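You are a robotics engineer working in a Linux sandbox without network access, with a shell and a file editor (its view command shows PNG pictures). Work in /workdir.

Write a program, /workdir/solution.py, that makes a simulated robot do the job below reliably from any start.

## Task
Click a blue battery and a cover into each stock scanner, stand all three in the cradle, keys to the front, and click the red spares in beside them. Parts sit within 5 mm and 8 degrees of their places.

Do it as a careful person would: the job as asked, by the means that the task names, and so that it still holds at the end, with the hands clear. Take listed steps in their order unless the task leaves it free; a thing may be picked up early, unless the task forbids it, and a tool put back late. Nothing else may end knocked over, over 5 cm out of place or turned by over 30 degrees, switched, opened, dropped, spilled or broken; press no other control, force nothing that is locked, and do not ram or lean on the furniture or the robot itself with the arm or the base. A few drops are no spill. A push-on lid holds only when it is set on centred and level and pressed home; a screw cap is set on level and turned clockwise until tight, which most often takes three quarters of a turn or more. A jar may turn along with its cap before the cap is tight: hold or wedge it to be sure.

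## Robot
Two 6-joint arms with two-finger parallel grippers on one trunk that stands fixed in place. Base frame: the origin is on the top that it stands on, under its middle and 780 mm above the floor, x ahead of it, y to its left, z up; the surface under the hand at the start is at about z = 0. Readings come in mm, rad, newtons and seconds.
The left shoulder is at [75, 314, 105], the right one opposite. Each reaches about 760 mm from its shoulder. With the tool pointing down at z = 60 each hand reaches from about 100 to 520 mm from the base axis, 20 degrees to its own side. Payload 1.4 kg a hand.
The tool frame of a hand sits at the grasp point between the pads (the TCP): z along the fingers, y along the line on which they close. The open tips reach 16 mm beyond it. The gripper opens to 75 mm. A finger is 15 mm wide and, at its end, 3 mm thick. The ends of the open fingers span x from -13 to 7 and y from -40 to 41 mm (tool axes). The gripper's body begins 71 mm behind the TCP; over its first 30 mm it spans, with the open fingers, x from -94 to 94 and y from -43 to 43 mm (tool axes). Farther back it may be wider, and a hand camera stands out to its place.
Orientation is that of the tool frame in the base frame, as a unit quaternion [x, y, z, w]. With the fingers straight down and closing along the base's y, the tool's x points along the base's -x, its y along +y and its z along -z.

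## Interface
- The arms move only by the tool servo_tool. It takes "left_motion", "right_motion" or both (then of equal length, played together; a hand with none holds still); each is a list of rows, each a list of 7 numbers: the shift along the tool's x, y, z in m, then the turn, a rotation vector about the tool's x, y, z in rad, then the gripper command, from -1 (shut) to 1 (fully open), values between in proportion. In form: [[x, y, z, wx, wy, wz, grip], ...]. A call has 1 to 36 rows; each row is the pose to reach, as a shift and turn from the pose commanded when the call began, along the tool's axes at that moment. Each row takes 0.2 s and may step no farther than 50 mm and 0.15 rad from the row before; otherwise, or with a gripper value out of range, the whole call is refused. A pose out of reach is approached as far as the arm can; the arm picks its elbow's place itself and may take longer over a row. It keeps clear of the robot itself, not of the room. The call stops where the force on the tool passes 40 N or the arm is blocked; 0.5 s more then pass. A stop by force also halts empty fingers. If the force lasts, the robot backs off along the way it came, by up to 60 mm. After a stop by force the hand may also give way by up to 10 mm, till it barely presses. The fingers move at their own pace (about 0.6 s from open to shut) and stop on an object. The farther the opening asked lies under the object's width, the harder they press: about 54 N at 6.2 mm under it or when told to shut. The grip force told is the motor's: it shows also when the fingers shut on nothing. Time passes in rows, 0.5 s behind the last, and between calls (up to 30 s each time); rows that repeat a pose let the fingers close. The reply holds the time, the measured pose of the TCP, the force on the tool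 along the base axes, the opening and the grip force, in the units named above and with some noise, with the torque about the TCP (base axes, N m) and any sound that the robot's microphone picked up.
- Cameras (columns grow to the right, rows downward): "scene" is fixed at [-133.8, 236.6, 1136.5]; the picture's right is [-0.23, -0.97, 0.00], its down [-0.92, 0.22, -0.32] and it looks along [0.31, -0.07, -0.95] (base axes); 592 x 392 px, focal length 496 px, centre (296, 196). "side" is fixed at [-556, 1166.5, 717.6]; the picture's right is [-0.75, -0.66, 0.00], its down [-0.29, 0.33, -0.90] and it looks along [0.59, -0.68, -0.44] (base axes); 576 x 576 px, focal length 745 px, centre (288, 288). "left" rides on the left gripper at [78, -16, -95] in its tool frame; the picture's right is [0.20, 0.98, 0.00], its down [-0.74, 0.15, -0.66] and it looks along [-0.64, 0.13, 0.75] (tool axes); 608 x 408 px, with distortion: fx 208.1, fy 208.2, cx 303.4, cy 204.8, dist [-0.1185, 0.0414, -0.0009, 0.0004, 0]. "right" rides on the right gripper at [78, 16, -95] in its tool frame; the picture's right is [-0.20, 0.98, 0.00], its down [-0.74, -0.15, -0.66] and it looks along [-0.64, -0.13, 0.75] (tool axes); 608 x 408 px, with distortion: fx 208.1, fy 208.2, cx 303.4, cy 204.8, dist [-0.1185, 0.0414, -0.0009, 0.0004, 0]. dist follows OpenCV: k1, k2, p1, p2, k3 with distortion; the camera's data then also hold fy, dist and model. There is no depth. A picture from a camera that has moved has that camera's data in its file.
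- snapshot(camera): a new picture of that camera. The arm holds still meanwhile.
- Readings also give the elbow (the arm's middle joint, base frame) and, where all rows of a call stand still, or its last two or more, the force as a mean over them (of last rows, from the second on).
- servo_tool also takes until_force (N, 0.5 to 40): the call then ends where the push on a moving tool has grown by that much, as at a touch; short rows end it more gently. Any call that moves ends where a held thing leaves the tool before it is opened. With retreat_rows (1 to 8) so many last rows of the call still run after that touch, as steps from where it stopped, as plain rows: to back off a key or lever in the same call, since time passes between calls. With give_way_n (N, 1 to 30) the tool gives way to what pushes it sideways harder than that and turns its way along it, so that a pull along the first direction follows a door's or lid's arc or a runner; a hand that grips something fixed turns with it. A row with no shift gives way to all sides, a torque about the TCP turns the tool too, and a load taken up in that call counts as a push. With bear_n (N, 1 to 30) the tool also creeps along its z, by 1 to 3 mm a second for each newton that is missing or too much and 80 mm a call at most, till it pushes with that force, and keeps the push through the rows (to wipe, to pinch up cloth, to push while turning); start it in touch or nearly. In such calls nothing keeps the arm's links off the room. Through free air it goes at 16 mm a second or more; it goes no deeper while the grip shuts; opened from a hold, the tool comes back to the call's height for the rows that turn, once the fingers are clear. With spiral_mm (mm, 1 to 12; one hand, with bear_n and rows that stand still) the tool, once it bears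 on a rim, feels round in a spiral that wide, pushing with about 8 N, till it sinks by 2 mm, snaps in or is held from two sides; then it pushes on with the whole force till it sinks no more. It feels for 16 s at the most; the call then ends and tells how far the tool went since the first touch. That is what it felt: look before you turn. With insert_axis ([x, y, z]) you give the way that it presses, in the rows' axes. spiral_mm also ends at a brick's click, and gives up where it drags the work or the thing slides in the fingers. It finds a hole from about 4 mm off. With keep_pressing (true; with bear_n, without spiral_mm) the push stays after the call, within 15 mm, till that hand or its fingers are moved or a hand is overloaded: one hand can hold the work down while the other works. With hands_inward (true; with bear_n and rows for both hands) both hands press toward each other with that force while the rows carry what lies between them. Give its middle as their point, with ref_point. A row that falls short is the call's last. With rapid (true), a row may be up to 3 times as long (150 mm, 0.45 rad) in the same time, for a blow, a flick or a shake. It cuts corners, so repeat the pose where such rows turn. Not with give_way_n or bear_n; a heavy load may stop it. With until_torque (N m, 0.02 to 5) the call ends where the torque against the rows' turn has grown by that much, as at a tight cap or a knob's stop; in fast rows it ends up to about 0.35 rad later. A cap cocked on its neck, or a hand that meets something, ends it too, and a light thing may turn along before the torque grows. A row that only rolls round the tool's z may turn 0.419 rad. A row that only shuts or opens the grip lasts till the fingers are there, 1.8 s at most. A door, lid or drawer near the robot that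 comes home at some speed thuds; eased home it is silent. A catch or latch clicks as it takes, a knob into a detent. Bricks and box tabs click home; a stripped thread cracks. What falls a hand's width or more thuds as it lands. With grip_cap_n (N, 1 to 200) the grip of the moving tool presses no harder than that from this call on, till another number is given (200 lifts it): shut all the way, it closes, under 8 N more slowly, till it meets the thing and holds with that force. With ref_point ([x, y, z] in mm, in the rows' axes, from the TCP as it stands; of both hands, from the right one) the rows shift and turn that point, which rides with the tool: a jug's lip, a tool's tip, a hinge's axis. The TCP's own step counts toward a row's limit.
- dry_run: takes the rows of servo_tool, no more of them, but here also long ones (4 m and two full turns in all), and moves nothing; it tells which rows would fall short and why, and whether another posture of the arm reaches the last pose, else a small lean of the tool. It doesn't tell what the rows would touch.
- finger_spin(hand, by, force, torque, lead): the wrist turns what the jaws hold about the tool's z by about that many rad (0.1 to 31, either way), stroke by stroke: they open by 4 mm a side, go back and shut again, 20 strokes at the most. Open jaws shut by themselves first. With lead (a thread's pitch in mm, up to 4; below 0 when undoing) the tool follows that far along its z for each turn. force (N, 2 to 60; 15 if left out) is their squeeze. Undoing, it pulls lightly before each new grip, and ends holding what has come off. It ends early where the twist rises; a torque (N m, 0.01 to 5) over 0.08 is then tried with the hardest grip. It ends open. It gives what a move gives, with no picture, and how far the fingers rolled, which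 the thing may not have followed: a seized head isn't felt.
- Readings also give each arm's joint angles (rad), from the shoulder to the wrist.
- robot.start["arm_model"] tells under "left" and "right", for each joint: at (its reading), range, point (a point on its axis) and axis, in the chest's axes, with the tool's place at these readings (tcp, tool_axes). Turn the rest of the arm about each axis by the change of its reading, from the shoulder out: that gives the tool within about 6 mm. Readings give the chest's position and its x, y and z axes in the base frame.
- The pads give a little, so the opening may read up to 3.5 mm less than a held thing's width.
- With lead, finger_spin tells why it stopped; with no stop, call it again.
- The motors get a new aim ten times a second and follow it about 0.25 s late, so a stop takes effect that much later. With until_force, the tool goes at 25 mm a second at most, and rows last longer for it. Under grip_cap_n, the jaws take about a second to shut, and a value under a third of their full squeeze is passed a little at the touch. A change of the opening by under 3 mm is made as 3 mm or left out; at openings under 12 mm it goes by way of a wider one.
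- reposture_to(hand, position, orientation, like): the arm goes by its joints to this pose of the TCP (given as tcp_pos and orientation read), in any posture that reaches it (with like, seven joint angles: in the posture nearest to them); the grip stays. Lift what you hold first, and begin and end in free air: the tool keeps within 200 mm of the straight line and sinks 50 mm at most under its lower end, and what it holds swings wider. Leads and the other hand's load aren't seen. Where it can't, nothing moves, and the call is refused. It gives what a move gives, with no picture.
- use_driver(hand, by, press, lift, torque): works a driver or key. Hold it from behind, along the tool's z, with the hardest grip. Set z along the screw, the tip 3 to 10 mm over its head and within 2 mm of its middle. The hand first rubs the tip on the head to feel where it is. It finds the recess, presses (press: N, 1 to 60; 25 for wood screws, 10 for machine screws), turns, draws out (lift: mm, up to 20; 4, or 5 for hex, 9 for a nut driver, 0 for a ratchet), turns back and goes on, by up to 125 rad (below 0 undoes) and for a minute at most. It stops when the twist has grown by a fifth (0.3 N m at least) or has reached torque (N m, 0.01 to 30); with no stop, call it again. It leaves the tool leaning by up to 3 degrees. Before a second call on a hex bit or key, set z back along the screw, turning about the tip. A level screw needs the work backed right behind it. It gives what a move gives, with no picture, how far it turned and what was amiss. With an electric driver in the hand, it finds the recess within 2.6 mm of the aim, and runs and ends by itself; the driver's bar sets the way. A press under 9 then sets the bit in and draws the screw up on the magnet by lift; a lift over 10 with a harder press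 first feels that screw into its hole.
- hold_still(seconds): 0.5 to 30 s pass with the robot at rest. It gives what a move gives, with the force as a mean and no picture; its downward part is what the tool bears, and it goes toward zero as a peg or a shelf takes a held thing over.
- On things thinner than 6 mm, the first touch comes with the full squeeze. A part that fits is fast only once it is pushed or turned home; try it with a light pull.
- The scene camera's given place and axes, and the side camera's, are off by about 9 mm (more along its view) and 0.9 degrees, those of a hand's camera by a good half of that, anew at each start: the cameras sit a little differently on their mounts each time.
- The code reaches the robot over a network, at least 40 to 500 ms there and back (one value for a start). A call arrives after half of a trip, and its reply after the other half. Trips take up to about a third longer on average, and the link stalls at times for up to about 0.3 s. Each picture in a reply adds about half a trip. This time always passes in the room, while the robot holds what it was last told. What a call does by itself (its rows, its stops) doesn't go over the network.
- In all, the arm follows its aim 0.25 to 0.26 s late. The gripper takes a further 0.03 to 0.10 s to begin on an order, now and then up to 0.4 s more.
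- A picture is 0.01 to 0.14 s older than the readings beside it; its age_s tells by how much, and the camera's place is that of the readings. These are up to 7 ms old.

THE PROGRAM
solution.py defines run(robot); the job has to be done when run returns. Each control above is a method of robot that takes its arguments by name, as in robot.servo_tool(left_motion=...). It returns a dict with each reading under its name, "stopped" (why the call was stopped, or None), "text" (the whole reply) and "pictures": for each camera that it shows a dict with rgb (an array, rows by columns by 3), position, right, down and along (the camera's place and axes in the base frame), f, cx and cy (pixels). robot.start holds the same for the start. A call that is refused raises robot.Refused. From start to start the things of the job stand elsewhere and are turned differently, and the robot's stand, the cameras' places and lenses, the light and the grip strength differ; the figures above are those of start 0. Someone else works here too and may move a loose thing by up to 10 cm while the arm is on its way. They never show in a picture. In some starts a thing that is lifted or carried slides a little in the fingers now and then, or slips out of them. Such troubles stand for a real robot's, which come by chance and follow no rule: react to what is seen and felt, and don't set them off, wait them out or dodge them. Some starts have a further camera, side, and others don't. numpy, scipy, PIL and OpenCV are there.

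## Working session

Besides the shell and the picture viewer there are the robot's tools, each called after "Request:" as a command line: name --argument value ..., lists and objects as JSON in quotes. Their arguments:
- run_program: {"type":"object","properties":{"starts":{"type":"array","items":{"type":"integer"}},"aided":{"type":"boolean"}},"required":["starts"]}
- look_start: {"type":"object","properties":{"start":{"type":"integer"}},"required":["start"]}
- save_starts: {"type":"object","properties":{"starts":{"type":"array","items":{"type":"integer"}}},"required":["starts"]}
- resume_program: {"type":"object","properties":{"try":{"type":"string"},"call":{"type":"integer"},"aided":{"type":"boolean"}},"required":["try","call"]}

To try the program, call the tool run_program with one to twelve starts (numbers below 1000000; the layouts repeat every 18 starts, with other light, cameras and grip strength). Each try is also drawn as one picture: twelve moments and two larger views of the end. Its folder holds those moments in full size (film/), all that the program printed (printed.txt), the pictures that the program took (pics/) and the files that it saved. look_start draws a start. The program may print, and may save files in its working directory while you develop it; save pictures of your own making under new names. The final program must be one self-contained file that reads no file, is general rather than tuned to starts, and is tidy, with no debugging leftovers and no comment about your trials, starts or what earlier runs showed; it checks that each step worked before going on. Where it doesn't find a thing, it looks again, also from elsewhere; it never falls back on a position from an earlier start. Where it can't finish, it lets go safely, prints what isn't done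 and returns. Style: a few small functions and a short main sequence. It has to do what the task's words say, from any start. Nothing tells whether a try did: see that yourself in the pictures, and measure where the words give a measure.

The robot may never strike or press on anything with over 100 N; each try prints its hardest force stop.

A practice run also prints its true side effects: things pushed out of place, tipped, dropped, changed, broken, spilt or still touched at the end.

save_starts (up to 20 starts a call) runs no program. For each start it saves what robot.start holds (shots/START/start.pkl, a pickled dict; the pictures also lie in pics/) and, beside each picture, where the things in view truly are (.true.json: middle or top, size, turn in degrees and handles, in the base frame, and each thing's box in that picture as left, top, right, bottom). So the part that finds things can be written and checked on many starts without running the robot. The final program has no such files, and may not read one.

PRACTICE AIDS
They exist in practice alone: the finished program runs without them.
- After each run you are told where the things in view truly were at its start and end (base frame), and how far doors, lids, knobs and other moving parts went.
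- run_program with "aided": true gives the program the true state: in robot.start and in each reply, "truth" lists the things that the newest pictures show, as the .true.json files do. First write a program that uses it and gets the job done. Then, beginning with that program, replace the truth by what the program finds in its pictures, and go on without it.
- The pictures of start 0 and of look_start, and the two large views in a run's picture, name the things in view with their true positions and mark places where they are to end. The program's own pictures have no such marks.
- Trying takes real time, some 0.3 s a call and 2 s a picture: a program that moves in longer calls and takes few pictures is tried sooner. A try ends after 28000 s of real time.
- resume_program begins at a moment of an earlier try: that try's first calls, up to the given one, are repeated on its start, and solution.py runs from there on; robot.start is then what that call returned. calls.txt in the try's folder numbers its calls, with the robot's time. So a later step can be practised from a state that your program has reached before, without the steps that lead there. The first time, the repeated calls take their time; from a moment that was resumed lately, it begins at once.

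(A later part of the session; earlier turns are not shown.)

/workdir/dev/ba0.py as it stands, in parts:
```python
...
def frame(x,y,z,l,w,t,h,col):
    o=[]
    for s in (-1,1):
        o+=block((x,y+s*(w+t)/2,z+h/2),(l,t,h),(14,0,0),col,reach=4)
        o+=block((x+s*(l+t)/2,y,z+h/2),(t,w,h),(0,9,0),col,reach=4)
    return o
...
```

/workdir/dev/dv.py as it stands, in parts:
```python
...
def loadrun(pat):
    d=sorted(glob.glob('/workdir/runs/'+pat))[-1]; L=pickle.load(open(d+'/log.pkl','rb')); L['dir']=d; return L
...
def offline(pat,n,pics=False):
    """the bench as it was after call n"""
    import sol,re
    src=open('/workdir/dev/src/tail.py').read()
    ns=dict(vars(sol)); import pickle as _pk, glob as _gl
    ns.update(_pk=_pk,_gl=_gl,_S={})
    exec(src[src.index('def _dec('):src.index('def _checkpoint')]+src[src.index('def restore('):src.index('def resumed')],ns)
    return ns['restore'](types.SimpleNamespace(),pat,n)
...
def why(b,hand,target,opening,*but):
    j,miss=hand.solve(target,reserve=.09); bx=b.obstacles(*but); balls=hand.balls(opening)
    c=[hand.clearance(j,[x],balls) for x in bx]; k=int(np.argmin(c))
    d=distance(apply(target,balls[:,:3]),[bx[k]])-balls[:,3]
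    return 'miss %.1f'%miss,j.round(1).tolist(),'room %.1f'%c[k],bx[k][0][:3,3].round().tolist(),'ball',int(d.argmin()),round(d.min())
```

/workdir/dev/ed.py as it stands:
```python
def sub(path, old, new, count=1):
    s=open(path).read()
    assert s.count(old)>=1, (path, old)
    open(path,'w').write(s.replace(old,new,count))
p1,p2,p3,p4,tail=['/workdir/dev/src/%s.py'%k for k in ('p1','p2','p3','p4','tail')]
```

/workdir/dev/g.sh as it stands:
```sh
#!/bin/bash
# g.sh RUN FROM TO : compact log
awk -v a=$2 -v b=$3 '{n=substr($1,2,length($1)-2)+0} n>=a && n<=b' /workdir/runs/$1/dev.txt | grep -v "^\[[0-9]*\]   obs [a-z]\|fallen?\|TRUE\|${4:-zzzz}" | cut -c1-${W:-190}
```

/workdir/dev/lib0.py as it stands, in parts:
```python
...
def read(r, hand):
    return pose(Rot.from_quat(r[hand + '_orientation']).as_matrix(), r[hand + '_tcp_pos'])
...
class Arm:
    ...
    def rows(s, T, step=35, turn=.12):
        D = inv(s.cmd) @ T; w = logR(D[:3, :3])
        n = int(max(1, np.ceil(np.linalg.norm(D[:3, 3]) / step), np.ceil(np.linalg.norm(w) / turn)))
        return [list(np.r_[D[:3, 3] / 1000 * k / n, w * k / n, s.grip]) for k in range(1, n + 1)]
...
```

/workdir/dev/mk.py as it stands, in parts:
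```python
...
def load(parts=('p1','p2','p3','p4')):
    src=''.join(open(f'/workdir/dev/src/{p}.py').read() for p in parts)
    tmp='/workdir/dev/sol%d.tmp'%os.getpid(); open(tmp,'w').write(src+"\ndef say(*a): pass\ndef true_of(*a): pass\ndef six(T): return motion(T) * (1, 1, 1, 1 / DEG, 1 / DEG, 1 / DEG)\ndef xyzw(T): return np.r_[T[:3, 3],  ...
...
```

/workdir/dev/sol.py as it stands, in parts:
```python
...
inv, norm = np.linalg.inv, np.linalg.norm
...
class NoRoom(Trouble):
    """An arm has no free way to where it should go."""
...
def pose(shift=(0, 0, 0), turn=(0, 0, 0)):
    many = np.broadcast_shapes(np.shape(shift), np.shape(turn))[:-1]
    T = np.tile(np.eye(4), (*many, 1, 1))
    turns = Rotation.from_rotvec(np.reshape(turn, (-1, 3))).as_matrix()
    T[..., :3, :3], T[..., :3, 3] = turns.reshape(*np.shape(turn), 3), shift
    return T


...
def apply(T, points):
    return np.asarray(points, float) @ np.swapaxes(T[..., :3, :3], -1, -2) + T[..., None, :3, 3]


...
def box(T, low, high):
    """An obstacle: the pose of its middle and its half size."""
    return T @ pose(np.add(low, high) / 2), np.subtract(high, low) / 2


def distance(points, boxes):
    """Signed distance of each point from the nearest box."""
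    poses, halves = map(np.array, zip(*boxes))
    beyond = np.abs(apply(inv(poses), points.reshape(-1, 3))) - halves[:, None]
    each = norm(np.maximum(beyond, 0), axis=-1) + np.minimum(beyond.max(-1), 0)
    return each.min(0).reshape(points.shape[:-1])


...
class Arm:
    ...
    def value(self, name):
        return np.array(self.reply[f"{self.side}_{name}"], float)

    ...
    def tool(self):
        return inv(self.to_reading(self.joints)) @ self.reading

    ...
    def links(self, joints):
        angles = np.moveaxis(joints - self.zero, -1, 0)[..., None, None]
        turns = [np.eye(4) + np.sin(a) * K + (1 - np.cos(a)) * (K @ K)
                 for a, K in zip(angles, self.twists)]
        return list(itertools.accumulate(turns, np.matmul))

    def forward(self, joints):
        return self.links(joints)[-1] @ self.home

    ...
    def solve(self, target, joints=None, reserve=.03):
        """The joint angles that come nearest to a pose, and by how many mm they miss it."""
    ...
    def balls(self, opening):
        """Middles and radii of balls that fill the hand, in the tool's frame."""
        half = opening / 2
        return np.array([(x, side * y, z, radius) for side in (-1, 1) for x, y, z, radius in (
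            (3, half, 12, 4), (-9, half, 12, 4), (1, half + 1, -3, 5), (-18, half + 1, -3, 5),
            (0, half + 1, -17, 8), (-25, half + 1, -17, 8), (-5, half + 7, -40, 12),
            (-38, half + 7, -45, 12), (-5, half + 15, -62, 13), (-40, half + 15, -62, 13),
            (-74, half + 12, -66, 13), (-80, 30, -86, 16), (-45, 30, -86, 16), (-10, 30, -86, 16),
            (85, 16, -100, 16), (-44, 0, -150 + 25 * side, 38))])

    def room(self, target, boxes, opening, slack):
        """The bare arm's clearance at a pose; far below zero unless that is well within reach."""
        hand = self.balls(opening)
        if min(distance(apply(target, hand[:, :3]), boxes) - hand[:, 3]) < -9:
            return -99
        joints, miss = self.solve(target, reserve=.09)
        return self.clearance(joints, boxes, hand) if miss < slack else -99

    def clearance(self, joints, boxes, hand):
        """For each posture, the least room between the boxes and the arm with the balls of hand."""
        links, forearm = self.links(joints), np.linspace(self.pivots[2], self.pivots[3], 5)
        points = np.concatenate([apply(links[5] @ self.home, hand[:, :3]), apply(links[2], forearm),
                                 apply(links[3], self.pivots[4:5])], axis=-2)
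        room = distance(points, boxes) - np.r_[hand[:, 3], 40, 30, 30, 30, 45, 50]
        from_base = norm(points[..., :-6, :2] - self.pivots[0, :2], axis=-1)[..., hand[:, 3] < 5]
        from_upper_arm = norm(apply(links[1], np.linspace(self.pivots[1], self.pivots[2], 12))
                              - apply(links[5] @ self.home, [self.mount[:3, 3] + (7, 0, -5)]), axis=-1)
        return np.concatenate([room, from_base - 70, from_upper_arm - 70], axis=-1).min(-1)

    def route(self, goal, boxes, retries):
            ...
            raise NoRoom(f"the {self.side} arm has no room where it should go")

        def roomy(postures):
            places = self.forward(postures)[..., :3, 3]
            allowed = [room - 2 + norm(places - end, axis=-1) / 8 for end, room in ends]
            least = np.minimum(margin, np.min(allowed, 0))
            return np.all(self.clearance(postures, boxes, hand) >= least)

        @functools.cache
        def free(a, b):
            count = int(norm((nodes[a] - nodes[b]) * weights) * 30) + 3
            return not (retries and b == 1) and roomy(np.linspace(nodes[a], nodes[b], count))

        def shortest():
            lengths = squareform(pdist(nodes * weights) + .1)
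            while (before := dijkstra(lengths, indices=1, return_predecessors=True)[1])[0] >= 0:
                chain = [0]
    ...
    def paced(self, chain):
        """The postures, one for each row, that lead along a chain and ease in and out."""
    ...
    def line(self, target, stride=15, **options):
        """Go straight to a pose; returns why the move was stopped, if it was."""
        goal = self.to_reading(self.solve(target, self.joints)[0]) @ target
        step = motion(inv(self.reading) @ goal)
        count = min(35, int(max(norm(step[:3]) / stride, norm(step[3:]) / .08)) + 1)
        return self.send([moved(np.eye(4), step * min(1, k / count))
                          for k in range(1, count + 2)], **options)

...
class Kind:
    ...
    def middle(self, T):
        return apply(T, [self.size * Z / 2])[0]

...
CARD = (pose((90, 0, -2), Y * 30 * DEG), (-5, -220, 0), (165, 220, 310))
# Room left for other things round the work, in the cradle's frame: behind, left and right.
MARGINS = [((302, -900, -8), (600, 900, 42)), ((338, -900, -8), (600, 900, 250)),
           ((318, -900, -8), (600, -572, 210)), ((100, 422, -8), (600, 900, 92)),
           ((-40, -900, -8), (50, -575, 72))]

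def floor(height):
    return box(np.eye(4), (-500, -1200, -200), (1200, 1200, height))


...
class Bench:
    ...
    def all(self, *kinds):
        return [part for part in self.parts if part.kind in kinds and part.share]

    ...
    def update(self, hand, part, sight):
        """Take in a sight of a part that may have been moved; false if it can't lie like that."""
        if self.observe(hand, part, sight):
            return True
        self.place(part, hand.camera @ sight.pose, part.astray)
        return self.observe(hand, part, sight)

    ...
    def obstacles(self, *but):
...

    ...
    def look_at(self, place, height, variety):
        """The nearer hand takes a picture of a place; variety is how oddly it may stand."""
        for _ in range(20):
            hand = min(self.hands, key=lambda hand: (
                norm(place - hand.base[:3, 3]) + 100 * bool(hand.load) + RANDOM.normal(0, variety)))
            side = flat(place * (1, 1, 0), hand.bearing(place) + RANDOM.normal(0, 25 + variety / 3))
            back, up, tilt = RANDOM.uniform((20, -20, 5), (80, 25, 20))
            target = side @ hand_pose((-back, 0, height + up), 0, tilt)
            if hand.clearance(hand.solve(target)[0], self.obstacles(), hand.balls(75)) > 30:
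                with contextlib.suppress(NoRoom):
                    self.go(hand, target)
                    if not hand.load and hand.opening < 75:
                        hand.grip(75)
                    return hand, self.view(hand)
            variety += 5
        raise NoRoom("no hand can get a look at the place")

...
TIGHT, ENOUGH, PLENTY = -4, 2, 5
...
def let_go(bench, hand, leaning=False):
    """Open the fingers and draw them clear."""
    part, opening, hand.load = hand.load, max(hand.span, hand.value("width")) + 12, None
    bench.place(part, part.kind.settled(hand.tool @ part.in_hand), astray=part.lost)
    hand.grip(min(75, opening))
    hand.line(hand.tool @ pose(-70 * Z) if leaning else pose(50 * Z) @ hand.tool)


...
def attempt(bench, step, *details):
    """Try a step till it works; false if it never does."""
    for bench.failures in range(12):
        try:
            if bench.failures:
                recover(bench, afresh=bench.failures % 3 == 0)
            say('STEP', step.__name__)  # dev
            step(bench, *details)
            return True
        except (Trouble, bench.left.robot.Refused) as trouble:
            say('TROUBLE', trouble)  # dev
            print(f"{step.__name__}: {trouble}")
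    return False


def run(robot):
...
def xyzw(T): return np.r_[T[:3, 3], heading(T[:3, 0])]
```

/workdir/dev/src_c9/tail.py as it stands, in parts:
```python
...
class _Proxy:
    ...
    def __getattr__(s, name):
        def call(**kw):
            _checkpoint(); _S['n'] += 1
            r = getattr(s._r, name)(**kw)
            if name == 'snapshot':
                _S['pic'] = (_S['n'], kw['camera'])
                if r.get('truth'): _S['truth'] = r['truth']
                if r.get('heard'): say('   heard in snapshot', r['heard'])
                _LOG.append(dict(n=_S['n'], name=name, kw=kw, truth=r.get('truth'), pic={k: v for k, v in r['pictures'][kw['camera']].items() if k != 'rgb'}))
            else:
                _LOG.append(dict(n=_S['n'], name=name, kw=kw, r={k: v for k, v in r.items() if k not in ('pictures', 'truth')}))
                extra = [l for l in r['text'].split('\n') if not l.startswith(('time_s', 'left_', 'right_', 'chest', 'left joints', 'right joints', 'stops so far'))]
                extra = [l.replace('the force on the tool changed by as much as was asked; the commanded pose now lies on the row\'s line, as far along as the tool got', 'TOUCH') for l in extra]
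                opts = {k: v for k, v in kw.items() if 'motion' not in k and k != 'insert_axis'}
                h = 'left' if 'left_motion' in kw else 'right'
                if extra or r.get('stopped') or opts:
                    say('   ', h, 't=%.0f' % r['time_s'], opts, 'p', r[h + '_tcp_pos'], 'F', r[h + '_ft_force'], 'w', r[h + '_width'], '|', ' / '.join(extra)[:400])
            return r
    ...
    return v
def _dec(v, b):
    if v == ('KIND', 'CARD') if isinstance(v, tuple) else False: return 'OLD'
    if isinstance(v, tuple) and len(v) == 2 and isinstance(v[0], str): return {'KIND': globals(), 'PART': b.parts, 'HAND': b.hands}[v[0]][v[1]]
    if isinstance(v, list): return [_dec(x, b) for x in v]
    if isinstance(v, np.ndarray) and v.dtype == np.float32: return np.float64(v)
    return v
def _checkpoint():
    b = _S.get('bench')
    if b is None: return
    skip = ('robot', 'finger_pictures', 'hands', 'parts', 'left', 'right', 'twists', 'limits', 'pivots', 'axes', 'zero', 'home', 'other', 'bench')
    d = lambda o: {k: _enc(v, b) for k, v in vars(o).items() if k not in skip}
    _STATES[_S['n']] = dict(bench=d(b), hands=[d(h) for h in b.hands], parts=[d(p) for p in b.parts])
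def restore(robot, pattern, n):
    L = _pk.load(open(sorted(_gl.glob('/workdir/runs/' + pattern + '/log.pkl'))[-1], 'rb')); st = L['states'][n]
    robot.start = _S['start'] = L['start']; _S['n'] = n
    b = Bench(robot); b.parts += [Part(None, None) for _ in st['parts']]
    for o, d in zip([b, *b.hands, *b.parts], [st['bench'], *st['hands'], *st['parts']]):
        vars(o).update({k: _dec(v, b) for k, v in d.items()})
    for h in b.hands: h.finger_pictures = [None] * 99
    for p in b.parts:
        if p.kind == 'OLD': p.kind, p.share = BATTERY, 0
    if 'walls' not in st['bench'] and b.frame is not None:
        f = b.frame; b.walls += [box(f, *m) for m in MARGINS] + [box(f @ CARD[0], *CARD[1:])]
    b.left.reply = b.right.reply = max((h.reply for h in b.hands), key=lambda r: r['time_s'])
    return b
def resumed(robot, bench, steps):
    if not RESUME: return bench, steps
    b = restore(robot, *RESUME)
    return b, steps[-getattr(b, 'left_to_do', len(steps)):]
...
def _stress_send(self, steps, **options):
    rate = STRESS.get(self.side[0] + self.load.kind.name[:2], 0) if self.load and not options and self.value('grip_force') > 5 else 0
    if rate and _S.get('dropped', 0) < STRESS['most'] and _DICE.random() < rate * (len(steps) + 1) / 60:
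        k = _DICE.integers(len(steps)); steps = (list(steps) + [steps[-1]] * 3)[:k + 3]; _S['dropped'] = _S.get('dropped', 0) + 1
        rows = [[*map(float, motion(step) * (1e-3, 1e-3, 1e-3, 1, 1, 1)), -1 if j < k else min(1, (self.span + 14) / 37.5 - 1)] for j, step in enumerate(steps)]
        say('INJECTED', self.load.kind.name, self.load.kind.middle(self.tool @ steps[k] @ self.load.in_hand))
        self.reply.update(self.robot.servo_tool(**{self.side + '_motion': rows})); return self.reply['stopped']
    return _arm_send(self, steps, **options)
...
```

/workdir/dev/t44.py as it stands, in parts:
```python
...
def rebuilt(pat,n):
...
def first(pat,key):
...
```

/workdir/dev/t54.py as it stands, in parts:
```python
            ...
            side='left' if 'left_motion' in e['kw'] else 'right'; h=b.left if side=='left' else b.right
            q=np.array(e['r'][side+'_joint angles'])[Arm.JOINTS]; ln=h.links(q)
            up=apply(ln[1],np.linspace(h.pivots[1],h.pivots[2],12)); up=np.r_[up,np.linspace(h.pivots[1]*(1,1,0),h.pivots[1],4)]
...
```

```bash
cd /workdir/dev; export PYTHONPATH=.:$PYTHONPATH; cat > e6.py <<'E'
from ed import *
sub(p1,'''def distance(points, boxes):
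    """Signed distance of each point from the nearest box."""
    poses, halves = map(np.array, zip(*boxes))
    beyond = np.abs(apply(inv(poses), points.reshape(-1, 3))) - halves[:, None]
    each = norm(np.maximum(beyond, 0), axis=-1) + np.minimum(beyond.max(-1), 0)
    return each.min(0).reshape(points.shape[:-1])
''','''def distances(points, boxes):
    """For each box, the signed distance of each point from it."""
    poses, halves = map(np.array, zip(*boxes))
    beyond = np.abs(apply(inv(poses), points.reshape(-1, 3))) - halves[:, None]
    each = norm(np.maximum(beyond, 0), axis=-1) + np.minimum(beyond.max(-1), 0)
    return each.reshape(len(boxes), *points.shape[:-1])


def distance(points, boxes):
    return distances(points, boxes).min(0)
''')
sub(p1,"(-74, half + 12, -66, 13)","(-79, half + 16, -66, 13)")
sub(p1,"return self.clearance(joints, boxes, hand) if miss < slack else -99","return min(self.clearances(joints, boxes, hand)) if miss < slack else -99")
s=open(p1).read(); a=s.index("    def clearance(self"); b=s.index("        @functools.cache")
s=s[:a]+'''    def clearances(self, joints, boxes, hand):
        """The room that the arm, with the balls of hand, leaves to each box and to itself."""
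        links, (_, shoulder, elbow, wrist, nod, _) = self.links(joints), self.pivots
        motor = nod + .7 * self.axes[4] * (self.axes[4] @ (nod - wrist))
        points = np.concatenate([apply(links[5] @ self.home, hand[:, :3]), apply(links[3], [motor]),
                                 apply(links[2], np.linspace(elbow, wrist, 5))], axis=-2)
        from_boxes = distances(points, boxes) - np.r_[hand[:, 3], 46, 40, 30, 30, 30, 45]
        from_base = norm(points[..., :-6, :2] - self.pivots[0, :2], axis=-1)[..., hand[:, 3] < 5]
        from_upper_arm = norm(apply(links[1], np.linspace(shoulder, elbow, 12))
                              - apply(links[5] @ self.home, [self.mount[:3, 3] + (7, 0, -5)]), axis=-1)
        return np.stack([room.min(-1) for room in (*from_boxes, from_base - 70, from_upper_arm - 70)], -1)

    def route(self, goal, boxes, retries):
        """A short, low chain of postures that keeps margins, or as much as its ends allow."""
        start, hand = self.joints, self.balls(self.value("width"))
        if self.load:
            hand = np.r_[hand, np.pad(apply(self.load.in_hand, self.load.kind.hull), ((0, 0), (0, 1)))]
        tall = [middle[2, 3] > 60 for middle, _ in boxes] + [False] * 2
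        margins = np.where(tall, 45, 22) + 15 * self.knocks
        nodes, weights = [start, goal], np.array([1, 1, 1, .5, .5, .2])
        ends = [(self.forward(q)[:3, 3], self.clearances(q, boxes, hand)) for q in nodes]
        if min(ends[1][1]) < -4:
            raise NoRoom(f"the {self.side} arm has no room where it should go")

        def roomy(postures):
            places = self.forward(postures)[..., None, :3, 3]
            allowed = [room - 2 + norm(places - end, axis=-1) / 8 for end, room in ends]
            least = np.minimum(margins, np.min(allowed, 0))
            return np.all(self.clearances(postures, boxes, hand) >= least)

'''+s[b:]
open(p1,'w').write(s)
sub(p3,"if hand.clearance(hand.solve(target)[0], self.obstacles(), hand.balls(75)) > 30:","if min(hand.clearances(hand.solve(target)[0], self.obstacles(), hand.balls(75))) > 30:")
sub(p4,'''    """Try a step till it works; false if it never does."""''','''    """Try a step till it works; false if it never does, or if the arms keep meeting things."""''')
sub(p4,'''            print(f"{step.__name__}: {trouble}")
''','''            print(f"{step.__name__}: {trouble}")
            if bench.left.knocks + bench.right.knocks > 3:
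                break
''')
E
python3 e6.py; sed -i 's/hand.clearance(j,\[x\],balls)/min(hand.clearances(j,[x],balls))/' dv.py
cat > t77.py <<'E'
# re-plan the recorded travels with the present code
from dv import *
import sys,sol,re
src=open('/workdir/dev/src/tail.py').read()
for d in sorted(glob.glob('/workdir/runs/'+sys.argv[1])):
    pat=d.split('/')[-1]; L=loadrun(pat); L0=L
    ns=dict(vars(sol)); ns.update(_pk=types.SimpleNamespace(load=lambda f:L0),_gl=glob,_S={})
    exec(src[src.index('def _dec('):src.index('def _checkpoint')]+src[src.index('def restore('):src.index('def resumed')],ns)
    ms=[e for e in L['log'] if e['name']=='servo_tool']; out=[]; old=new=0; t=time.time(); k=0; low=[]
    while k<len(ms):
        e=ms[k]; k+=1; side='left' if 'left_motion' in e['kw'] else 'right'; rows=e['kw'][side+'_motion']
        if len(e['kw'])>1 or len(rows)<7 or norm(rows[0][:3])>.006: continue
        last=e; n=len(rows)
        while len(last['kw'][side+'_motion'])==36 and k<len(ms) and side+'_motion' in ms[k]['kw']: last=ms[k]; k+=1; n+=len(last['kw'][side+'_motion'])
        b=ns['restore'](types.SimpleNamespace(),pat,e['n']-1); h=getattr(b,side)
        goal=np.array(last['r'][side+'_joint angles'])[h.JOINTS]+h.offsets; boxes=[floor(0)]+b.obstacles(); t1=time.time()
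        try: p=h.paced(h.route(goal,boxes,0)); old+=n; new+=len(p)+1
        except NoRoom as x: out.append('%d %s %s->%s'%(e['n'],str(x)[4:30],h.tool[:3,3].astype(int),h.forward(goal)[:3,3].astype(int))); continue
        if len(p)>n+15 or time.time()-t1>3: out.append('%d:%d>%d %.0fs'%(e['n'],n,len(p),time.time()-t1))
    print(pat,'rows',old,new,'%.0fs'%(time.time()-t),out,flush=True)
E
export OMP_NUM_THREADS=1; python3 -c "import dv"; (timeout 500 python3 t77.py '028_start4*' > /tmp/o1 2>&1 &  timeout 500 python3 t77.py '027_start3[0-7]' > /tmp/o2 2>&1; wait); cat /tmp/o1 /tmp/o2 | cut -c1-700
```

```text
028_start42 rows 1405 1416 25s ['40:42>49 6s', '111:48>44 8s', '340 right arm has no room wher [283   0 102]->[ 465 -259   75]', '379 right arm has no room wher [205  -2  99]->[ 467 -180   80]']
028_start43 rows 1522 1541 32s ['35:41>56 8s', '61:61>47 3s', '103:48>59 12s']
028_start44 rows 1535 1535 24s ['98:49>57 4s', '107:46>46 3s', '136:51>51 7s', '359 right arm has no room wher [301   3 104]->[ 485 -234   77]', '417 right arm has no room wher [224   1  98]->[ 481 -150   79]']
028_start45 rows 2154 2125 31s ['42:41>51 4s', '69:49>51 3s', '112:48>59 7s', '300 right arm has no room wher [297  15 102]->[ 477 -245   76]', '339 right arm has no room wher [226   9 103]->[ 478 -160   78]', '438 left arm has no free way [215 570  86]->[206 534 192]']
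028_start46 rows 1401 1413 28s ['38:41>54 6s', '55:51>45 3s', '89:49>47 9s', '251 right arm has no room wher [288   6 102]->[ 469 -242   74]', '283 right arm has no room wher [210   6 100]->[ 466 -159   74]']
028_start47 rows 1031 1038 20s ['35:45>48 6s', '60:56>54 5s', '101:47>44 4s', '341 right arm has no room wher [211   1 102]->[ 451 -181   70]']
028_start48 rows 1493 1511 36s ['40:48>57 7s', '72:56>65 9s', '81:46>46 3s', '112:49>49 7s', '263 right arm has no room wher [288   8  98]->[ 476 -240   74]']
028_start49 rows 1627 1617 23s ['71:61>45 5s', '99:49>55 4s', '327 right arm has no room wher [278   6  98]->[ 460 -249   75]']
027_start30 rows 1909 1926 28s ['40:47>71 5s', '111:51>51 8s', '416 right arm has no room wher [287   3  96]->[ 476 -241   75]']
027_start31 rows 2276 2200 22s ['64:43>53 4s', '142:50>49 7s', '353 right arm has no room wher [122   9  76]->[ 182 -151   89]', '572 right arm has no room wher [202   9 103]->[ 458 -249   74]']
027_start32 rows 924 927 16s ['39:42>44 5s', '114:49>48 4s']
027_start33 rows 3777 3762 28s ['46:42>51 6s', '103:49>48 7s', '370 left arm has no room where [157 506 150]->[ 89  57 168]', '451 left arm has no room where [156 508 150]->[115  71 158]']
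027_start34 rows 2667 2704 33s ['61:47>65 7s', '135:49>61 8s', '412 right arm has no room wher [298   8 100]->[ 487 -246   77]', '492 right arm has no room wher [222   6  99]->[ 483 -162   77]', '644 right arm has no room wher [ 254 -130   56]->[  91 -148   75]']
027_start35 rows 2209 2180 33s ['62:52>45 3s', '98:49>54 6s', '107:47>45 3s', '139:49>49 4s', '370 right arm has no room wher [277  -5  97]->[ 458 -254   77]']
027_start36 rows 2571 2590 33s ['42:41>43 3s', '172:47>48 3s', '200:48>49 3s', '389 right arm has no room wher [289  -1 105]->[ 476 -246   76]', '449 right arm has no room wher [212   3  99]->[ 473 -163   78]']
027_start37 rows 1529 1538 38s ['43:55>47 4s', '74:48>51 5s', '115:39>46 4s', '152:55>57 4s']
```

```bash
cd /workdir/dev; export PYTHONPATH=.:$PYTHONPATH OMP_NUM_THREADS=1; (timeout 560 python3 t47.py '028_start4*' > /tmp/o1 2>&1 &  timeout 560 python3 t47.py '027_start3[0-7]' > /tmp/o2 2>&1; wait); cat /tmp/o1 /tmp/o2 | cut -c1-900
```

```text
028_start42 1s ler [443, 621] x20 y0 t20 r5; l drags [-90.  31.   0.]; rcr [467, -255] x0 y0 t20 r5; rcr [467, -173] x0 y180 t20 r5; rsr [207, -13] x15 y180 t0 r5; rsr [285, -15] x15 y180 t0 r5; rsr [129, -11] x15 y180 t0 r5; rre [382, -168] x0 y-90 t35 r5
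028_start43 1s l drags [-91.  29.   0.]; l drags [-92. -26.   0.]; rcr [494, -247] x0 y0 t20 r5; rcr [481, -152] x0 y180 t20 r5; rsr [219, -12] x15 y180 t0 r5; rsr [297, -12] x15 y180 t0 r5; rsr [141, -13] x15 y180 t0 r5; rre [396, -158] x0 y-90 t35 r5
028_start44 7s put[218, -12, 8, 1] up[0.0, 0.0, 1.0]; l drags [-91.  27.   0.]; l drags [-91. -28.   0.]; rcr [483, -238] x0 y180 t20 r5; rcr [479, -154] x0 y0 t20 r5; rsr [218, -12] x15 y180 t0 r5; rsr [296, -10] x15 y180 t0 r5; rsr [140, -14] x15 y180 t0 r5; rre [395, -155] x0 y90 t35 r5
028_start45 1s l drags [-91.  29.   0.]; l drags [-92. -26.   0.]; rcr [481, -248] x0 y0 t20 r5; rcr [478, -165] x0 y0 t20 r5; rsr [214, -14] x15 y180 t0 r5; rsr [292, -13] x15 y180 t0 r5; rsr [136, -14] x15 y180 t0 r5; rre [394, -161] x0 y90 t35 r5
028_start46 1s l drags [-91.  27.   0.]; l drags [-91. -27.   0.]; rcr [470, -244] x0 y180 t20 r5; rcr [466, -160] x0 y0 t20 r5; rsr [203, -11] x15 y180 t0 r5; rsr [281, -10] x15 y180 t0 r5; rsr [125, -13] x15 y180 t0 r5; rre [380, -159] x0 y90 t35 r5
028_start47 1s l drags [-91.  29.   0.]; ler [351, 550] x-20 y0 t20 r5; l drags [-86. -40.   0.]; rcr [463, -240] x0 y0 t10 r5; rcr [453, -156] x0 y180 t10 r5; rsr [215, -14] x15 y180 t0 r5; rsr [293, -14] x15 y180 t0 r5; rsr [137, -14] x15 y180 t0 r5; rre [371, -155] x0 y90 t35 r5
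028_start48 1s l drags [-91.  27.   0.]; l drags [-91. -27.   0.]; rcr [476, -241] x0 y180 t20 r5; rcr [488, -169] x0 y180 t20 r5; rsr [207, -10] x15 y180 t0 r5; rsr [285, -8] x15 y180 t0 r5; rsr [129, -11] x15 y180 t0 r5; rre [385, -158] x0 y-90 t35 r5
028_start49 6s put[196, -14, 7, 0] up[0.0, 0.0, 1.0]; l drags [-91.  29.   0.]; l drags [-92. -26.   0.]; rcr [463, -250] x0 y180 t20 r5; rsr [196, -14] x15 y180 t0 r5; rsr [274, -13] x15 y180 t0 r5; rsr [118, -14] x15 y180 t0 r5; rre [375, -164] x0 y-90 t35 r5
027_start30 1s l drags [-91.  27.   0.]; l drags [-91. -28.   0.]; rcr [476, -241] x0 y0 t20 r5; rcr [488, -168] x0 y180 t20 r5; rsr [206, -10] x15 y180 t0 r5; rsr [284, -9] x15 y180 t0 r5; rsr [128, -11] x15 y180 t0 r5; rre [386, -156] x0 y-90 t35 r5
027_start31 7s put[195, -14, 6, 0] up[0.0, 0.0, 1.0]; l drags [-91.  28.   0.]; l drags [-92. -26.   0.]; rcr [461, -247] x0 y0 t20 r5; rsr [195, -14] x15 y180 t0 r5; rsr [273, -14] x15 y180 t0 r5; rsr [117, -14] x15 y180 t0 r5; rre [371, -164] x0 y90 t35 r5
027_start32 2s l drags [-91.  29.   0.]; l drags [-92. -25.   0.]; rcr [480, -250] x0 y180 t20 r5; rcr [479, -166] x0 y0 t20 r5; TROUBLE the cover cannot be picked up
027_start33 1s l drags [-91.  28.   0.]; l drags [-92. -27.   0.]; rcr [474, -242] x0 y0 t20 r5; rcr [472, -160] x0 y0 t20 r5; rsr [208, -9] x15 y180 t0 r5; rsr [286, -9] x15 y180 t0 r5; rsr [130, -10] x15 y180 t0 r5; rre [386, -158] x0 y-90 t35 r5
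027_start34 1s l drags [-91.  28.   0.]; ler [342, 556] x-20 y0 t20 r5; l drags [-91. -27.   0.]; rcr [486, -244] x0 y0 t20 r5; rcr [482, -161] x0 y0 t20 r5; rsr [214, -11] x15 y180 t0 r5; rsr [292, -10] x15 y180 t0 r5; rsr [136, -12] x15 y180 t0 r5; rre [397, -158] x0 y-90 t35 r5
027_start35 1s l drags [-90.  30.   0.]; l drags [-92. -25.   0.]; rcr [461, -241] x0 y0 t20 r5; rcr [459, -158] x0 y180 t20 r5; rsr [203, -11] x15 y180 t0 r5; rsr [281, -12] x15 y180 t0 r5; rsr [125, -10] x15 y180 t0 r5; rre [373, -157] x0 y90 t35 r5
027_start36 1s l drags [-91.  29.   0.]; l drags [-92. -25.   0.]; rcr [478, -247] x0 y180 t20 r5; rcr [475, -165] x0 y180 t20 r5; rsr [209, -11] x15 y180 t0 r5; rsr [287, -10] x15 y180 t0 r5; rsr [131, -11] x15 y180 t0 r5; rre [390, -162] x0 y-90 t35 r5
027_start37 1s l drags [-91.  28.   0.]; l drags [-92. -26.   0.]; seat[5, 5, -1]; rcr [469, -298] x0 y0 t20 r5; rcr [468, -215] x0 y0 t20 r5; rsr [202, -62] x15 y180 t0 r5; rsr [280, -62] x15 y180 t0 r5; rsr [124, -61] x15 y180 t0 r5; rre [381, -211] x0 y90 t35 r5
```

```bash
cd /workdir/runs; grep -h "take right cover" 02[678]_*/dev.txt | sed 's/^\[[0-9]*\] //' | sort | uniq -c | sort -rn | head -12; cd ../dev; export PYTHONPATH=.:$PYTHONPATH OMP_NUM_THREADS=1; python3 - <<'E'
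from t44 import *
b=rebuilt('027_start32',first('027_start32','STEP lay_out'))
for p in b.parts: print(p.kind.name,xyzw(p.pose).round(),p.share)
E
for s in 42 43 44 45 46 48 49 50 51 52 53; do echo $s $(grep -c . ../runs/028_start$s/calls.txt) $(tail -1 ../runs/028_start$s/calls.txt | cut -d' ' -f2) $(grep TROUBLE ../runs/028_start$s/dev.txt | cut -c1-70 | tr '\n' ';'); done
```

```text
     30 take right cover [  0.   0.  24.   0. 180.   0.] 59.0
     29 take right cover [   0.    0.   24. -180.    0.    0.] 59.00000000000001
     28 take right cover [   0.     0.    24.5 -179.3    0.    15.7] 59.00000000000002
     27 take right cover [  0.    0.   24.5   0.  170.    0. ] 59.000000000000014
      8 take right cover [   0.     0.    25.  -177.3    0.    31.3] 58.99999999999999
      4 take right cover [   0.     0.    -3.   -61.6    0.  -169.1] 59.0
      3 take right cover [  0.   0.  25.   0. 160.   0.] 58.999999999999986
      2 take right cover [  0.   -9.    9.    0.  127.3 127.3] 29.00000000000001
      2 take right cover [  0.    0.   25.8   0.  145.    0. ] 59.0
      2 take right cover [   0.     0.    26.8 -159.7    0.    83.1] 59.00000000000002
      2 take right cover [   0.     0.    25.8 -171.7    0.    54.1] 59.00000000000001
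      1 take right cover [-22.    0.    9.   83.7  39.   39. ] 29.000000000000025
empty scanner [276. 587.   9.  -0.] 0.775
empty scanner [438. 636.   5.  -4.] 0.8089887640449438
empty scanner [437. 528.   4.   1.] 0.7583333333333333
cradle [257. 271.   8.  -1.] 0.9318181818181818
blue battery [ 230. -162.    7.    2.] 1.0
blue battery [ 307. -177.    5.   76.] 1.0
blue battery [ 239. -231.    7.  113.] 1.0
red spare [ 393. -164.    8. -176.] 1.0
red spare [ 314. -243.    6.  177.] 0.9807692307692307
cover [ 480. -167.    5.   -2.] 0.9347826086956522
cover [ 481. -250.    4.  179.] 0.8823529411764706
cover [ 616. -271.    8.   -1.] 0.7
42 673 1248.6
43 653 1169.5
44 699 1121.2 [266] TROUBLE the blue battery does not click;
45 762 1474.3 [211] TROUBLE the blue battery is not in the fingers;[409] TROUBLE the scanner with cover is not in the fingers;[667] TROUBLE the red spare is not in the fingers;
46 545 921.4
48 622 1210.3 [595] TROUBLE the red spare does not click;
49 678 1124.2
50 666 1060.4 [480] TROUBLE the scanner with cover is not in the fingers;
51 716 1371.6 [144] TROUBLE the blue battery is not in the fingers;
52 655 1021.8
53 588 1022.2
```

```bash
cd /workdir; python3 - <<'E'
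import json,glob,pickle
seen={}
def add(t):
    k=(t['name'],round(t['centre'][1]/40))
    if k not in seen and t['centre'][0]>500 and 'size' in t: seen[k]=t
for f in sorted(glob.glob('shots/*/pics/*.true.json')):
    if '/1/' in f: continue
    d=json.load(open(f))
    for t in (d if isinstance(d,list) else d.get('things',d)): add(t)
L=pickle.load(open('runs/027_start30/log.pkl','rb'))
for e in L['log']:
    for t in e.get('truth') or []: add(t)
for k,t in sorted(seen.items()): print(t['name'],t['centre'],t['size'],t.get('yaw'))
E
```

```text
conditioner bottle [591.0, 126.0, 161.0] [62.0, 44.0, 213.0] -87.0
conditioner bottle [577.0, 237.0, 161.0] [62.0, 44.0, 213.0] -90.0
conditioner bottle [575.0, 490.0, 161.0] [62.0, 44.0, 213.0] -88.0
conditioner bottle [577.0, 581.0, 161.0] [62.0, 44.0, 213.0] -90.0
price checker [612.0, -345.0, 104.0] [128.0, 116.0, 208.0] -90.0
shampoo bottle [655.0, -181.0, 160.0] [67.0, 38.0, 211.0] -88.0
shampoo bottle [655.0, -107.0, 160.0] [67.0, 38.0, 211.0] -92.0
shampoo bottle [655.0, -9.0, 158.0] [63.0, 36.0, 206.0] -88.0
```

```bash
cd /workdir/dev; export PYTHONPATH=.:$PYTHONPATH OMP_NUM_THREADS=1; cat > t78.py <<'E'
# least modelled room to the real things behind the work, at the ends of calls
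from dv import *
import sys,sol
I=np.eye(4)
REAL={'cond':box(I,(553,95,0),(700,620,267)),'shamp':box(I,(636,-215,0),(700,95,267)),'checker':box(I,(554,-409,0),(670,-281,208)),'card':box(pose((243,270,8))@CARD[0],*CARD[1:])}
for d in sorted(glob.glob('/workdir/runs/'+sys.argv[1])):
    pat=d.split('/')[-1]; L=loadrun(pat); b=offline(pat,30); best={}
    if b.frame[1,3]<250: continue
    for e in L['log']:
        if e['name']!='servo_tool': continue
        k=int('right_motion' in e['kw']); h=b.hands[k]; st=L['states'].get(e['n'])
        if not st: continue
        q=np.array(e['r'][h.side+'_joint angles'])[h.JOINTS]+st['hands'][k]['errors'][0]
        c=h.clearances(q,list(REAL.values()),h.balls(e['r'][h.side+'_width']))
        for name,v in zip(REAL,c):
            if v<best.get((name,k),(70,))[0]: best[name,k]=(round(v),e['n'])
    print(pat,' '.join('%s%s %d@%d'%(n,'LR'[k],*v) for (n,k),v in sorted(best.items())))
E
python3 t78.py '028_*'
```

```text
028_start42 cardL -6@65 cardR 27@482 checkerR -19@350 condL 37@41 shampR 43@383
028_start43 cardL 1@56 cardR 4@481 checkerR -6@321 condL 47@39 shampR 30@389
028_start44 cardL 9@72 cardR 11@512 checkerR -13@365 condL 42@85 shampR 24@365
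028_start45 cardL -32@437 cardR 15@561 checkerR -10@309 condL 50@100 shampR 27@309
028_start46 cardL 14@49 cardR 22@377 checkerR 2@259 shampR 40@258
028_start47 cardL -4@55 cardR -1@408 checkerR -19@313 condL 37@42 condR 65@397 shampR 23@347
028_start48 cardL 9@44 cardR 22@411 checkerR -5@274 condL 8@44 shampR 33@274
028_start49 cardL 4@81 cardR 28@499 checkerR -1@338 condL 16@76 shampR 50@336
028_start50 cardL 5@46 cardR 16@474 checkerR 3@339 condL 30@72 shampR 60@330
028_start51 cardL 8@69 cardR 21@531 checkerR -3@381 condL 53@46 shampR 40@385
028_start52 cardL 4@93 cardR 14@474 checkerR -16@324 condL 37@51 shampR 22@323
028_start53 cardL 6@40 cardR 32@410 checkerR -8@303 condL 2@44 shampR 53@294
```

```bash
cd /workdir/dev; export PYTHONPATH=.:$PYTHONPATH OMP_NUM_THREADS=1; cat > t79.py <<'E'
from dv import *
import sys
for a in sys.argv[1:]:
    pat,n,k=a.split(':'); b=offline(pat,int(n)); h=b.hands[int(k)]; q=h.joints; B=h.balls(h.value('width')); links=h.links(q); nod,wrist=h.pivots[4],h.pivots[3]
    motor = nod + .7 * h.axes[4] * (h.axes[4] @ (nod - wrist))
    P=np.vstack([apply(h.tool,B[:,:3]),apply(links[3],[motor])]); r=np.r_[B[:,3],46]; d=distance(P,b.walls[-1:])-r; i=d.argmin()
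    print(a,'tcp',h.tool[:3,3].round(),'z',h.tool[:3,2].round(1),'x',h.tool[:3,0].round(1),'ball',B[i] if i<len(B) else 'motor',P[i].round(),round(d[i]),h.load and h.load.kind.name)
E
python3 t79.py 028_start43:481:1 028_start44:512:1 028_start45:561:1 028_start52:474:1 028_start50:474:1 028_start42:65:0 028_start43:56:0 028_start47:55:0 028_start45:437:0 028_start53:44:0; W=150 ./g.sh 028_start45 425 440
```

```text
028_start43:481:1 tcp [311. -19.  27.] z [-0. -0. -1.] x [ 0. -1.  0.] ball [-79.   -48.25 -66.    13.  ] [357.  61.  93.] 19 None
028_start44:512:1 tcp [304. -18.  27.] z [-0.  0. -1.] x [ 0. -1. -0.] ball [-79.   -48.35 -66.    13.  ] [350.  63.  93.] 22 None
028_start45:561:1 tcp [302. -18.  29.] z [ 0.  0. -1.] x [ 0. -1. -0.] ball [-79.   -48.35 -66.    13.  ] [349.  61.  96.] 22 None
028_start52:474:1 tcp [301. -16.  27.] z [-0. -0. -1.] x [ 0. -1.  0.] ball [-79.  -48.3 -66.   13. ] [347.  65.  93.] 22 None
028_start50:474:1 tcp [294. -28.  27.] z [ 0. -0. -1.] x [-0. -1.  0.] ball [-79.  -48.3 -66.   13. ] [344.  51.  93.] 25 None
028_start42:65:0 tcp [366. 544.  25.] z [ 0.3  0.  -0.9] x [-0.9 -0.  -0.3] ball [-79.  -48.5 -66.   13. ] [419. 497. 114.] 0 None
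028_start43:56:0 tcp [359. 549.  27.] z [ 0.6  0.  -0.8] x [-0.8 -0.  -0.6] ball [-79.  -48.7 -66.   13. ] [388. 502. 126.] 9 None
028_start47:55:0 tcp [365. 546.  26.] z [ 0.6  0.  -0.8] x [-0.8 -0.  -0.6] ball [-79.  -48.5 -66.   13. ] [395. 499. 126.] 4 None
028_start45:437:0 tcp [215. 570.  87.] z [-0.5  0.8 -0.3] x [-0.1  0.3  0.9] ball motor [358. 451.  88.] -25 None
028_start53:44:0 tcp [403. 543.  62.] z [-0.  0. -1.] x [-1. -0.  0.] ball [-10. -30. -86.  16.] [414. 513. 148.] 8 None
[425] grasp scanner with cover 0 [-0.5  0.1  0.2  0.2 -0.3  0.3]
[427] inhand scanner with cover 0.56 37 [ 0.1  0.3  0.   0.9  0.1 -0.1] 0.56 37 [ 0.1  0.3  0.   1.   0.1 -0.1]
[429] inhand scanner with cover 0.90 89 [-0.2  0.4  0.1  0.7 -0.1 -0.2] 0.90 90 [-0.2  0.3  0.1  0.7 -0.1 -0.2]
[432] inhand scanner with cover 0.92 95 [ 0.2  0.3  0.1  0.9 -0.  -0.2] 0.88 91 [ 0.2  0.3  0.1  1.1 -0.1 -0.2]
[435]     left t=787 {'until_force': 8} p [214.9, 579.7, 83.3] F [1.1, -1.2, -1.7] w 53.5 | stopped in row 4 (left hand): TOUCH
[435] put [215.9 569.7  83.7 -59.6] [100.   0.   0.] [-2.4  0.4  0.7 -0.1  1.9  0.8]
[437]     left t=789 {} p [221.1, 567.6, 89.2] F [0.3, -0.3, 0.3] w 65.6 | the left forearm leant on something, up to 17 N / stopped in row 3 (left ha
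[438]     left t=798 {} p [158.9, 493.1, 169.3] F [0.3, 0.1, -0.4] w 65.6 | the left forearm leant on something, up to 4 N
```

```bash
cd /workdir/runs; grep -o "^\[[0-9]*\].*\(leant\|ram\|rubb\|struck\|bump\)[^/]*" 02[5-8]_*/dev.txt | sed 's/\] .*|/]/' | cut -c1-130 | awk -F: '{c[$1]++; if (c[$1]<=3) print}'; cd ../dev; W=170 ./g.sh 028_start45 405 470 "inhand\|track\|locate" | cut -c1-170
```

```text
025_start9/dev.txt:[65] the left wrist leant on something, up to 24 N 
025_start9/dev.txt:[67] the left wrist leant on something, up to 29 N 
025_start9/dev.txt:[68] the left wrist leant on something, up to 31 N 
026_start26/dev.txt:[826] right hand out of reach, approached as far as the arm can: row 4 (row 4: joint 4 at its end (1 is at the
026_start26/dev.txt:[827] the right forearm leant on something, up to 5 N
028_start45/dev.txt:[437] the left forearm leant on something, up to 17 N 
028_start45/dev.txt:[438] the left forearm leant on something, up to 4 N
[409]     left t=724 {} p [254.1, 390.8, 203.2] F [-1.0, -0.5, -1.0] w 0.0 | stopped in row 27 (left hand): the held thing left the tool; the commanded pose is now the me
[409] TROUBLE the scanner with cover is not in the fingers
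[409] DROP left scanner with cover [257.7 393.5 146.2]
[411]     left t=727 {} p [255.2, 391.4, 239.3] F [1.5, -0.4, 0.3] w 66.0 | left hand out of reach, approached as far as the arm can: row 4 (row 4: joint 4 at its end (1 
[411] STEP stand
[414] calibrate left 1.00 64 [-1.2  2.5  0.8 -0.3 -0.1 -0.3]
[414] search scanner with cover 0 left [257.7 393.5  81. ]
[414]   best 0.86 100 [330.4 370.4  65.2] [-51.    7.1 -85.7]
[416] search scanner with cover 1 left [330.4 370.4  65.2]
[416]   best 0.83 138 [332.5 369.   65.7] [-51.9   2.1 -85.4]
[416] FOUND scanner with cover [331.1 369.4  65.3] [-51.4   4.  -85.7] None
[416] lay anew left 90 160
[416] take left scanner with cover [  0.  -0.  14.   0. -20.   0.] 65.0
[423]     left t=765 {'until_force': 12} p [333.9, 367.3, 62.2] F [-0.4, 0.3, 0.8] w 64.9 | 
[425] grasp scanner with cover 0 [-0.5  0.1  0.2  0.2 -0.3  0.3]
[435]     left t=787 {'until_force': 8} p [214.9, 579.7, 83.3] F [1.1, -1.2, -1.7] w 53.5 | stopped in row 4 (left hand): TOUCH
[435] put [215.9 569.7  83.7 -59.6] [100.   0.   0.] [-2.4  0.4  0.7 -0.1  1.9  0.8]
[437]     left t=789 {} p [221.1, 567.6, 89.2] F [0.3, -0.3, 0.3] w 65.6 | the left forearm leant on something, up to 17 N / stopped in row 3 (left hand): the arm was blo
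[438]     left t=798 {} p [158.9, 493.1, 169.3] F [0.3, 0.1, -0.4] w 65.6 | the left forearm leant on something, up to 4 N
[441] search scanner with cover 0 left [210.8 579.4  81. ]
[441]   best 0.83 136 [210.6 572.   83. ] [100.   -1.8   0.4]
[443] search scanner with cover 1 left [210.6 572.   83. ]
[443]   best 0.57 54 [219.5 583.5  66.2] [99.8 -5.8  2.2]
[445] search scanner with cover 2 left [219.5 583.5  66.2]
[445]   best 0.83 140 [211.3 572.1  83.7] [100.   -1.3   0.8]
[447] search scanner with cover 3 left [211.3 572.1  83.7]
[447]   best 0.77 94 [212.9 572.9  81.6] [100.   -2.3   0.3]
[447] FOUND scanner with cover [212.5 572.4  82.7] [100.   -1.8   0.6] None
[447] lay anew left 45 160
[447] take left scanner with cover [  61.     0.    10.3  103.2   -0.  -147.4] 64.99999999999997
[454]     left t=864 {'until_force': 12} p [210.7, 565.3, 145.5] F [0.8, 0.9, 1.0] w 64.5 | 
[455] grasp scanner with cover 0 [-0.1  0.3  0.5  0.1 -0.4 -0.1]
[466]     left t=891 {'until_force': 8} p [211.8, -12.1, 109.5] F [0.1, -0.5, -0.4] w 53.5 | stopped in row 4 (left hand): TOUCH
[466] put [214.5 -36.4  61.7  90.4] [70.7  0.  70.7] [-6.7 -2.7 10.3 -2.1  3.7 -0.2]
```

```bash
cd /workdir/dev; export PYTHONPATH=.:$PYTHONPATH OMP_NUM_THREADS=1; cat > e7.py <<'E'
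from ed import *
sub(p3,'''MARGINS = [((302, -900, -8), (600, 900, 42)), ((338, -900, -8), (600, 900, 250)),
           ((318, -900, -8), (600, -572, 210)), ((100, 422, -8), (600, 900, 92)),
           ((-40, -900, -8), (50, -575, 72))]''','''MARGINS = [((302, -900, -8), (600, 900, 47)), ((338, -900, -8), (600, 900, 260)),
           ((302, -180, -8), (600, 900, 260)), ((100, 422, -8), (600, 900, 92)),
           ((318, -900, -8), (600, -572, 210)), ((-40, -900, -8), (50, -575, 72))]''')
sub(p4,'''    hand.line(hand.tool @ pose(-70 * Z) if leaning else pose(50 * Z) @ hand.tool)
''','''    back = hand.tool @ pose(-70 * Z)
    leaning = leaning and hand.room(back, bench.walls, 75, 40) > TIGHT
    hand.line(back if leaning else pose(50 * Z) @ hand.tool)
''')
E
python3 e7.py; cat t44.py | head -30; python3 -c "import dv"; (timeout 560 python3 t47.py '028_start4*' > /tmp/o1 2>&1 &  timeout 560 python3 t47.py '02[78]_start[35][0137]' > /tmp/o2 2>&1; wait); cat /tmp/o1 /tmp/o2 | sed 's/rsr.*//' | cut -c1-400
```

```text
# planning test on the maps of old runs: rebuild a bench from part poses
from dv import *
import sys,sol
last=[None]
def _say(*a):
    last[0]=a; print('   ',*a[:2],*(a[2:] if a[0]!='pull' else ()))
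sol.say=_say
def rebuilt(pat,n):
    L=loadrun(pat); st=L['states'][n]
    b=Bench(types.SimpleNamespace(start=L['start']))
    for p in st['parts']:
        if p['kind'][1]=='CARD': continue
        q=b.add(globals()[p['kind'][1]],np.float64(p['pose'])); q.pose=np.float64(p['pose']); q.share=p['share']
    b.fence()
    for h,d in zip(b.hands,st['hands']): h.errors=d['errors']
    return b
def first(pat,key):
    d=loadrun(pat)['dir']; return next(int(l[1:l.index(']')]) for l in open(d+'/dev.txt') if key in l)
if __name__=='__main__':
  for d in sorted(glob.glob('/workdir/runs/'+sys.argv[1])):
    pat=d.split('/')[-1]; b=rebuilt(pat,first(pat,'STEP lay_out')); print(pat); t=time.time()
    def take(bench,hand,part,grasp,opening):
        hand.load=part; hand.as_gripped=part.in_hand=inv(grasp); print('    take',hand.side,part.kind.name,xyzw(part.pose).round(),grasp[:3,3].round(),round(heading(-grasp[:3,0])),round(np.arccos(-grasp[2,2])/DEG),'%.1f s'%(time.time()-t)); return True
    def put(bench,hand,places):
        part,place=hand.load,roomiest(bench,hand,places)
        if place is None: return False
        print('      put',xyzw(place).round()); hand.load=None; part.in_hand=None; part.pose=place; return True
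    def approach(bench,hand,part,*a): part.pose=part.pose@pose(last[0][1]); return False
    sol.take,sol.put,sol.approach=take,put,approach
    for h in b.hands: h.grip=lambda *a:0
028_start42 1s ler [443, 621] x20 y0 t20 r5; l drags [-90.  31.   0.]; rcr [467, -255] x0 y0 t20 r5; rcr [467, -173] x0 y180 t20 r5; 
028_start43 1s l drags [-91.  29.   0.]; l drags [-92. -26.   0.]; rcr [494, -247] x0 y0 t20 r5; rcr [481, -152] x0 y180 t20 r5; 
028_start44 8s put[218, -12, 8, 1] up[0.0, 0.0, 1.0]; l drags [-91.  27.   0.]; l drags [-91. -28.   0.]; rcr [483, -238] x0 y180 t20 r5; rcr [479, -154] x0 y0 t20 r5; 
028_start45 1s l drags [-91.  29.   0.]; l drags [-92. -26.   0.]; rcr [481, -248] x0 y0 t20 r5; rcr [478, -165] x0 y0 t20 r5; 
028_start46 1s l drags [-91.  27.   0.]; l drags [-91. -27.   0.]; rcr [470, -244] x0 y180 t20 r5; rcr [466, -160] x0 y0 t20 r5; 
028_start47 1s l drags [-91.  29.   0.]; ler [351, 550] x-20 y0 t20 r5; l drags [-86. -40.   0.]; rcr [463, -240] x0 y0 t10 r5; rcr [453, -156] x0 y180 t10 r5; 
028_start48 1s l drags [-91.  27.   0.]; l drags [-91. -27.   0.]; rcr [476, -241] x0 y180 t20 r5; rcr [488, -169] x0 y180 t20 r5; 
028_start49 7s put[196, -14, 7, 0] up[0.0, 0.0, 1.0]; l drags [-91.  29.   0.]; l drags [-92. -26.   0.]; rcr [463, -250] x0 y180 t20 r5; 
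027_start30 1s l drags [-91.  27.   0.]; l drags [-91. -28.   0.]; rcr [476, -241] x0 y0 t20 r5; rcr [488, -168] x0 y180 t20 r5; 
027_start31 7s put[195, -14, 6, 0] up[0.0, 0.0, 1.0]; l drags [-91.  28.   0.]; l drags [-92. -26.   0.]; rcr [461, -247] x0 y0 t20 r5; 
027_start33 1s l drags [-91.  28.   0.]; l drags [-92. -27.   0.]; rcr [474, -242] x0 y0 t20 r5; rcr [472, -160] x0 y0 t20 r5; 
027_start37 1s l drags [-91.  28.   0.]; l drags [-92. -26.   0.]; seat[5, 5, -1]; rcr [469, -298] x0 y0 t20 r5; rcr [468, -215] x0 y0 t20 r5; 
028_start50 1s l drags [-90.  30.   0.]; l drags [-92. -24.   0.]; rcr [482, -254] x0 y180 t20 r5; rcr [481, -171] x0 y0 t20 r5; 
028_start51 1s l drags [-91.  29.   0.]; ler [336, 551] x-20 y0 t20 r5; l drags [-92. -26.   0.]; rcr [474, -242] x0 y0 t20 r5; rcr [471, -159] x0 y180 t20 r5; 
028_start53 1s l drags [-91.  30.   0.]; l drags [-92. -25.   0.]; rcr [469, -235] x0 y180 t20 r5; rcr [455, -151] x0 y180 t20 r5; 
```

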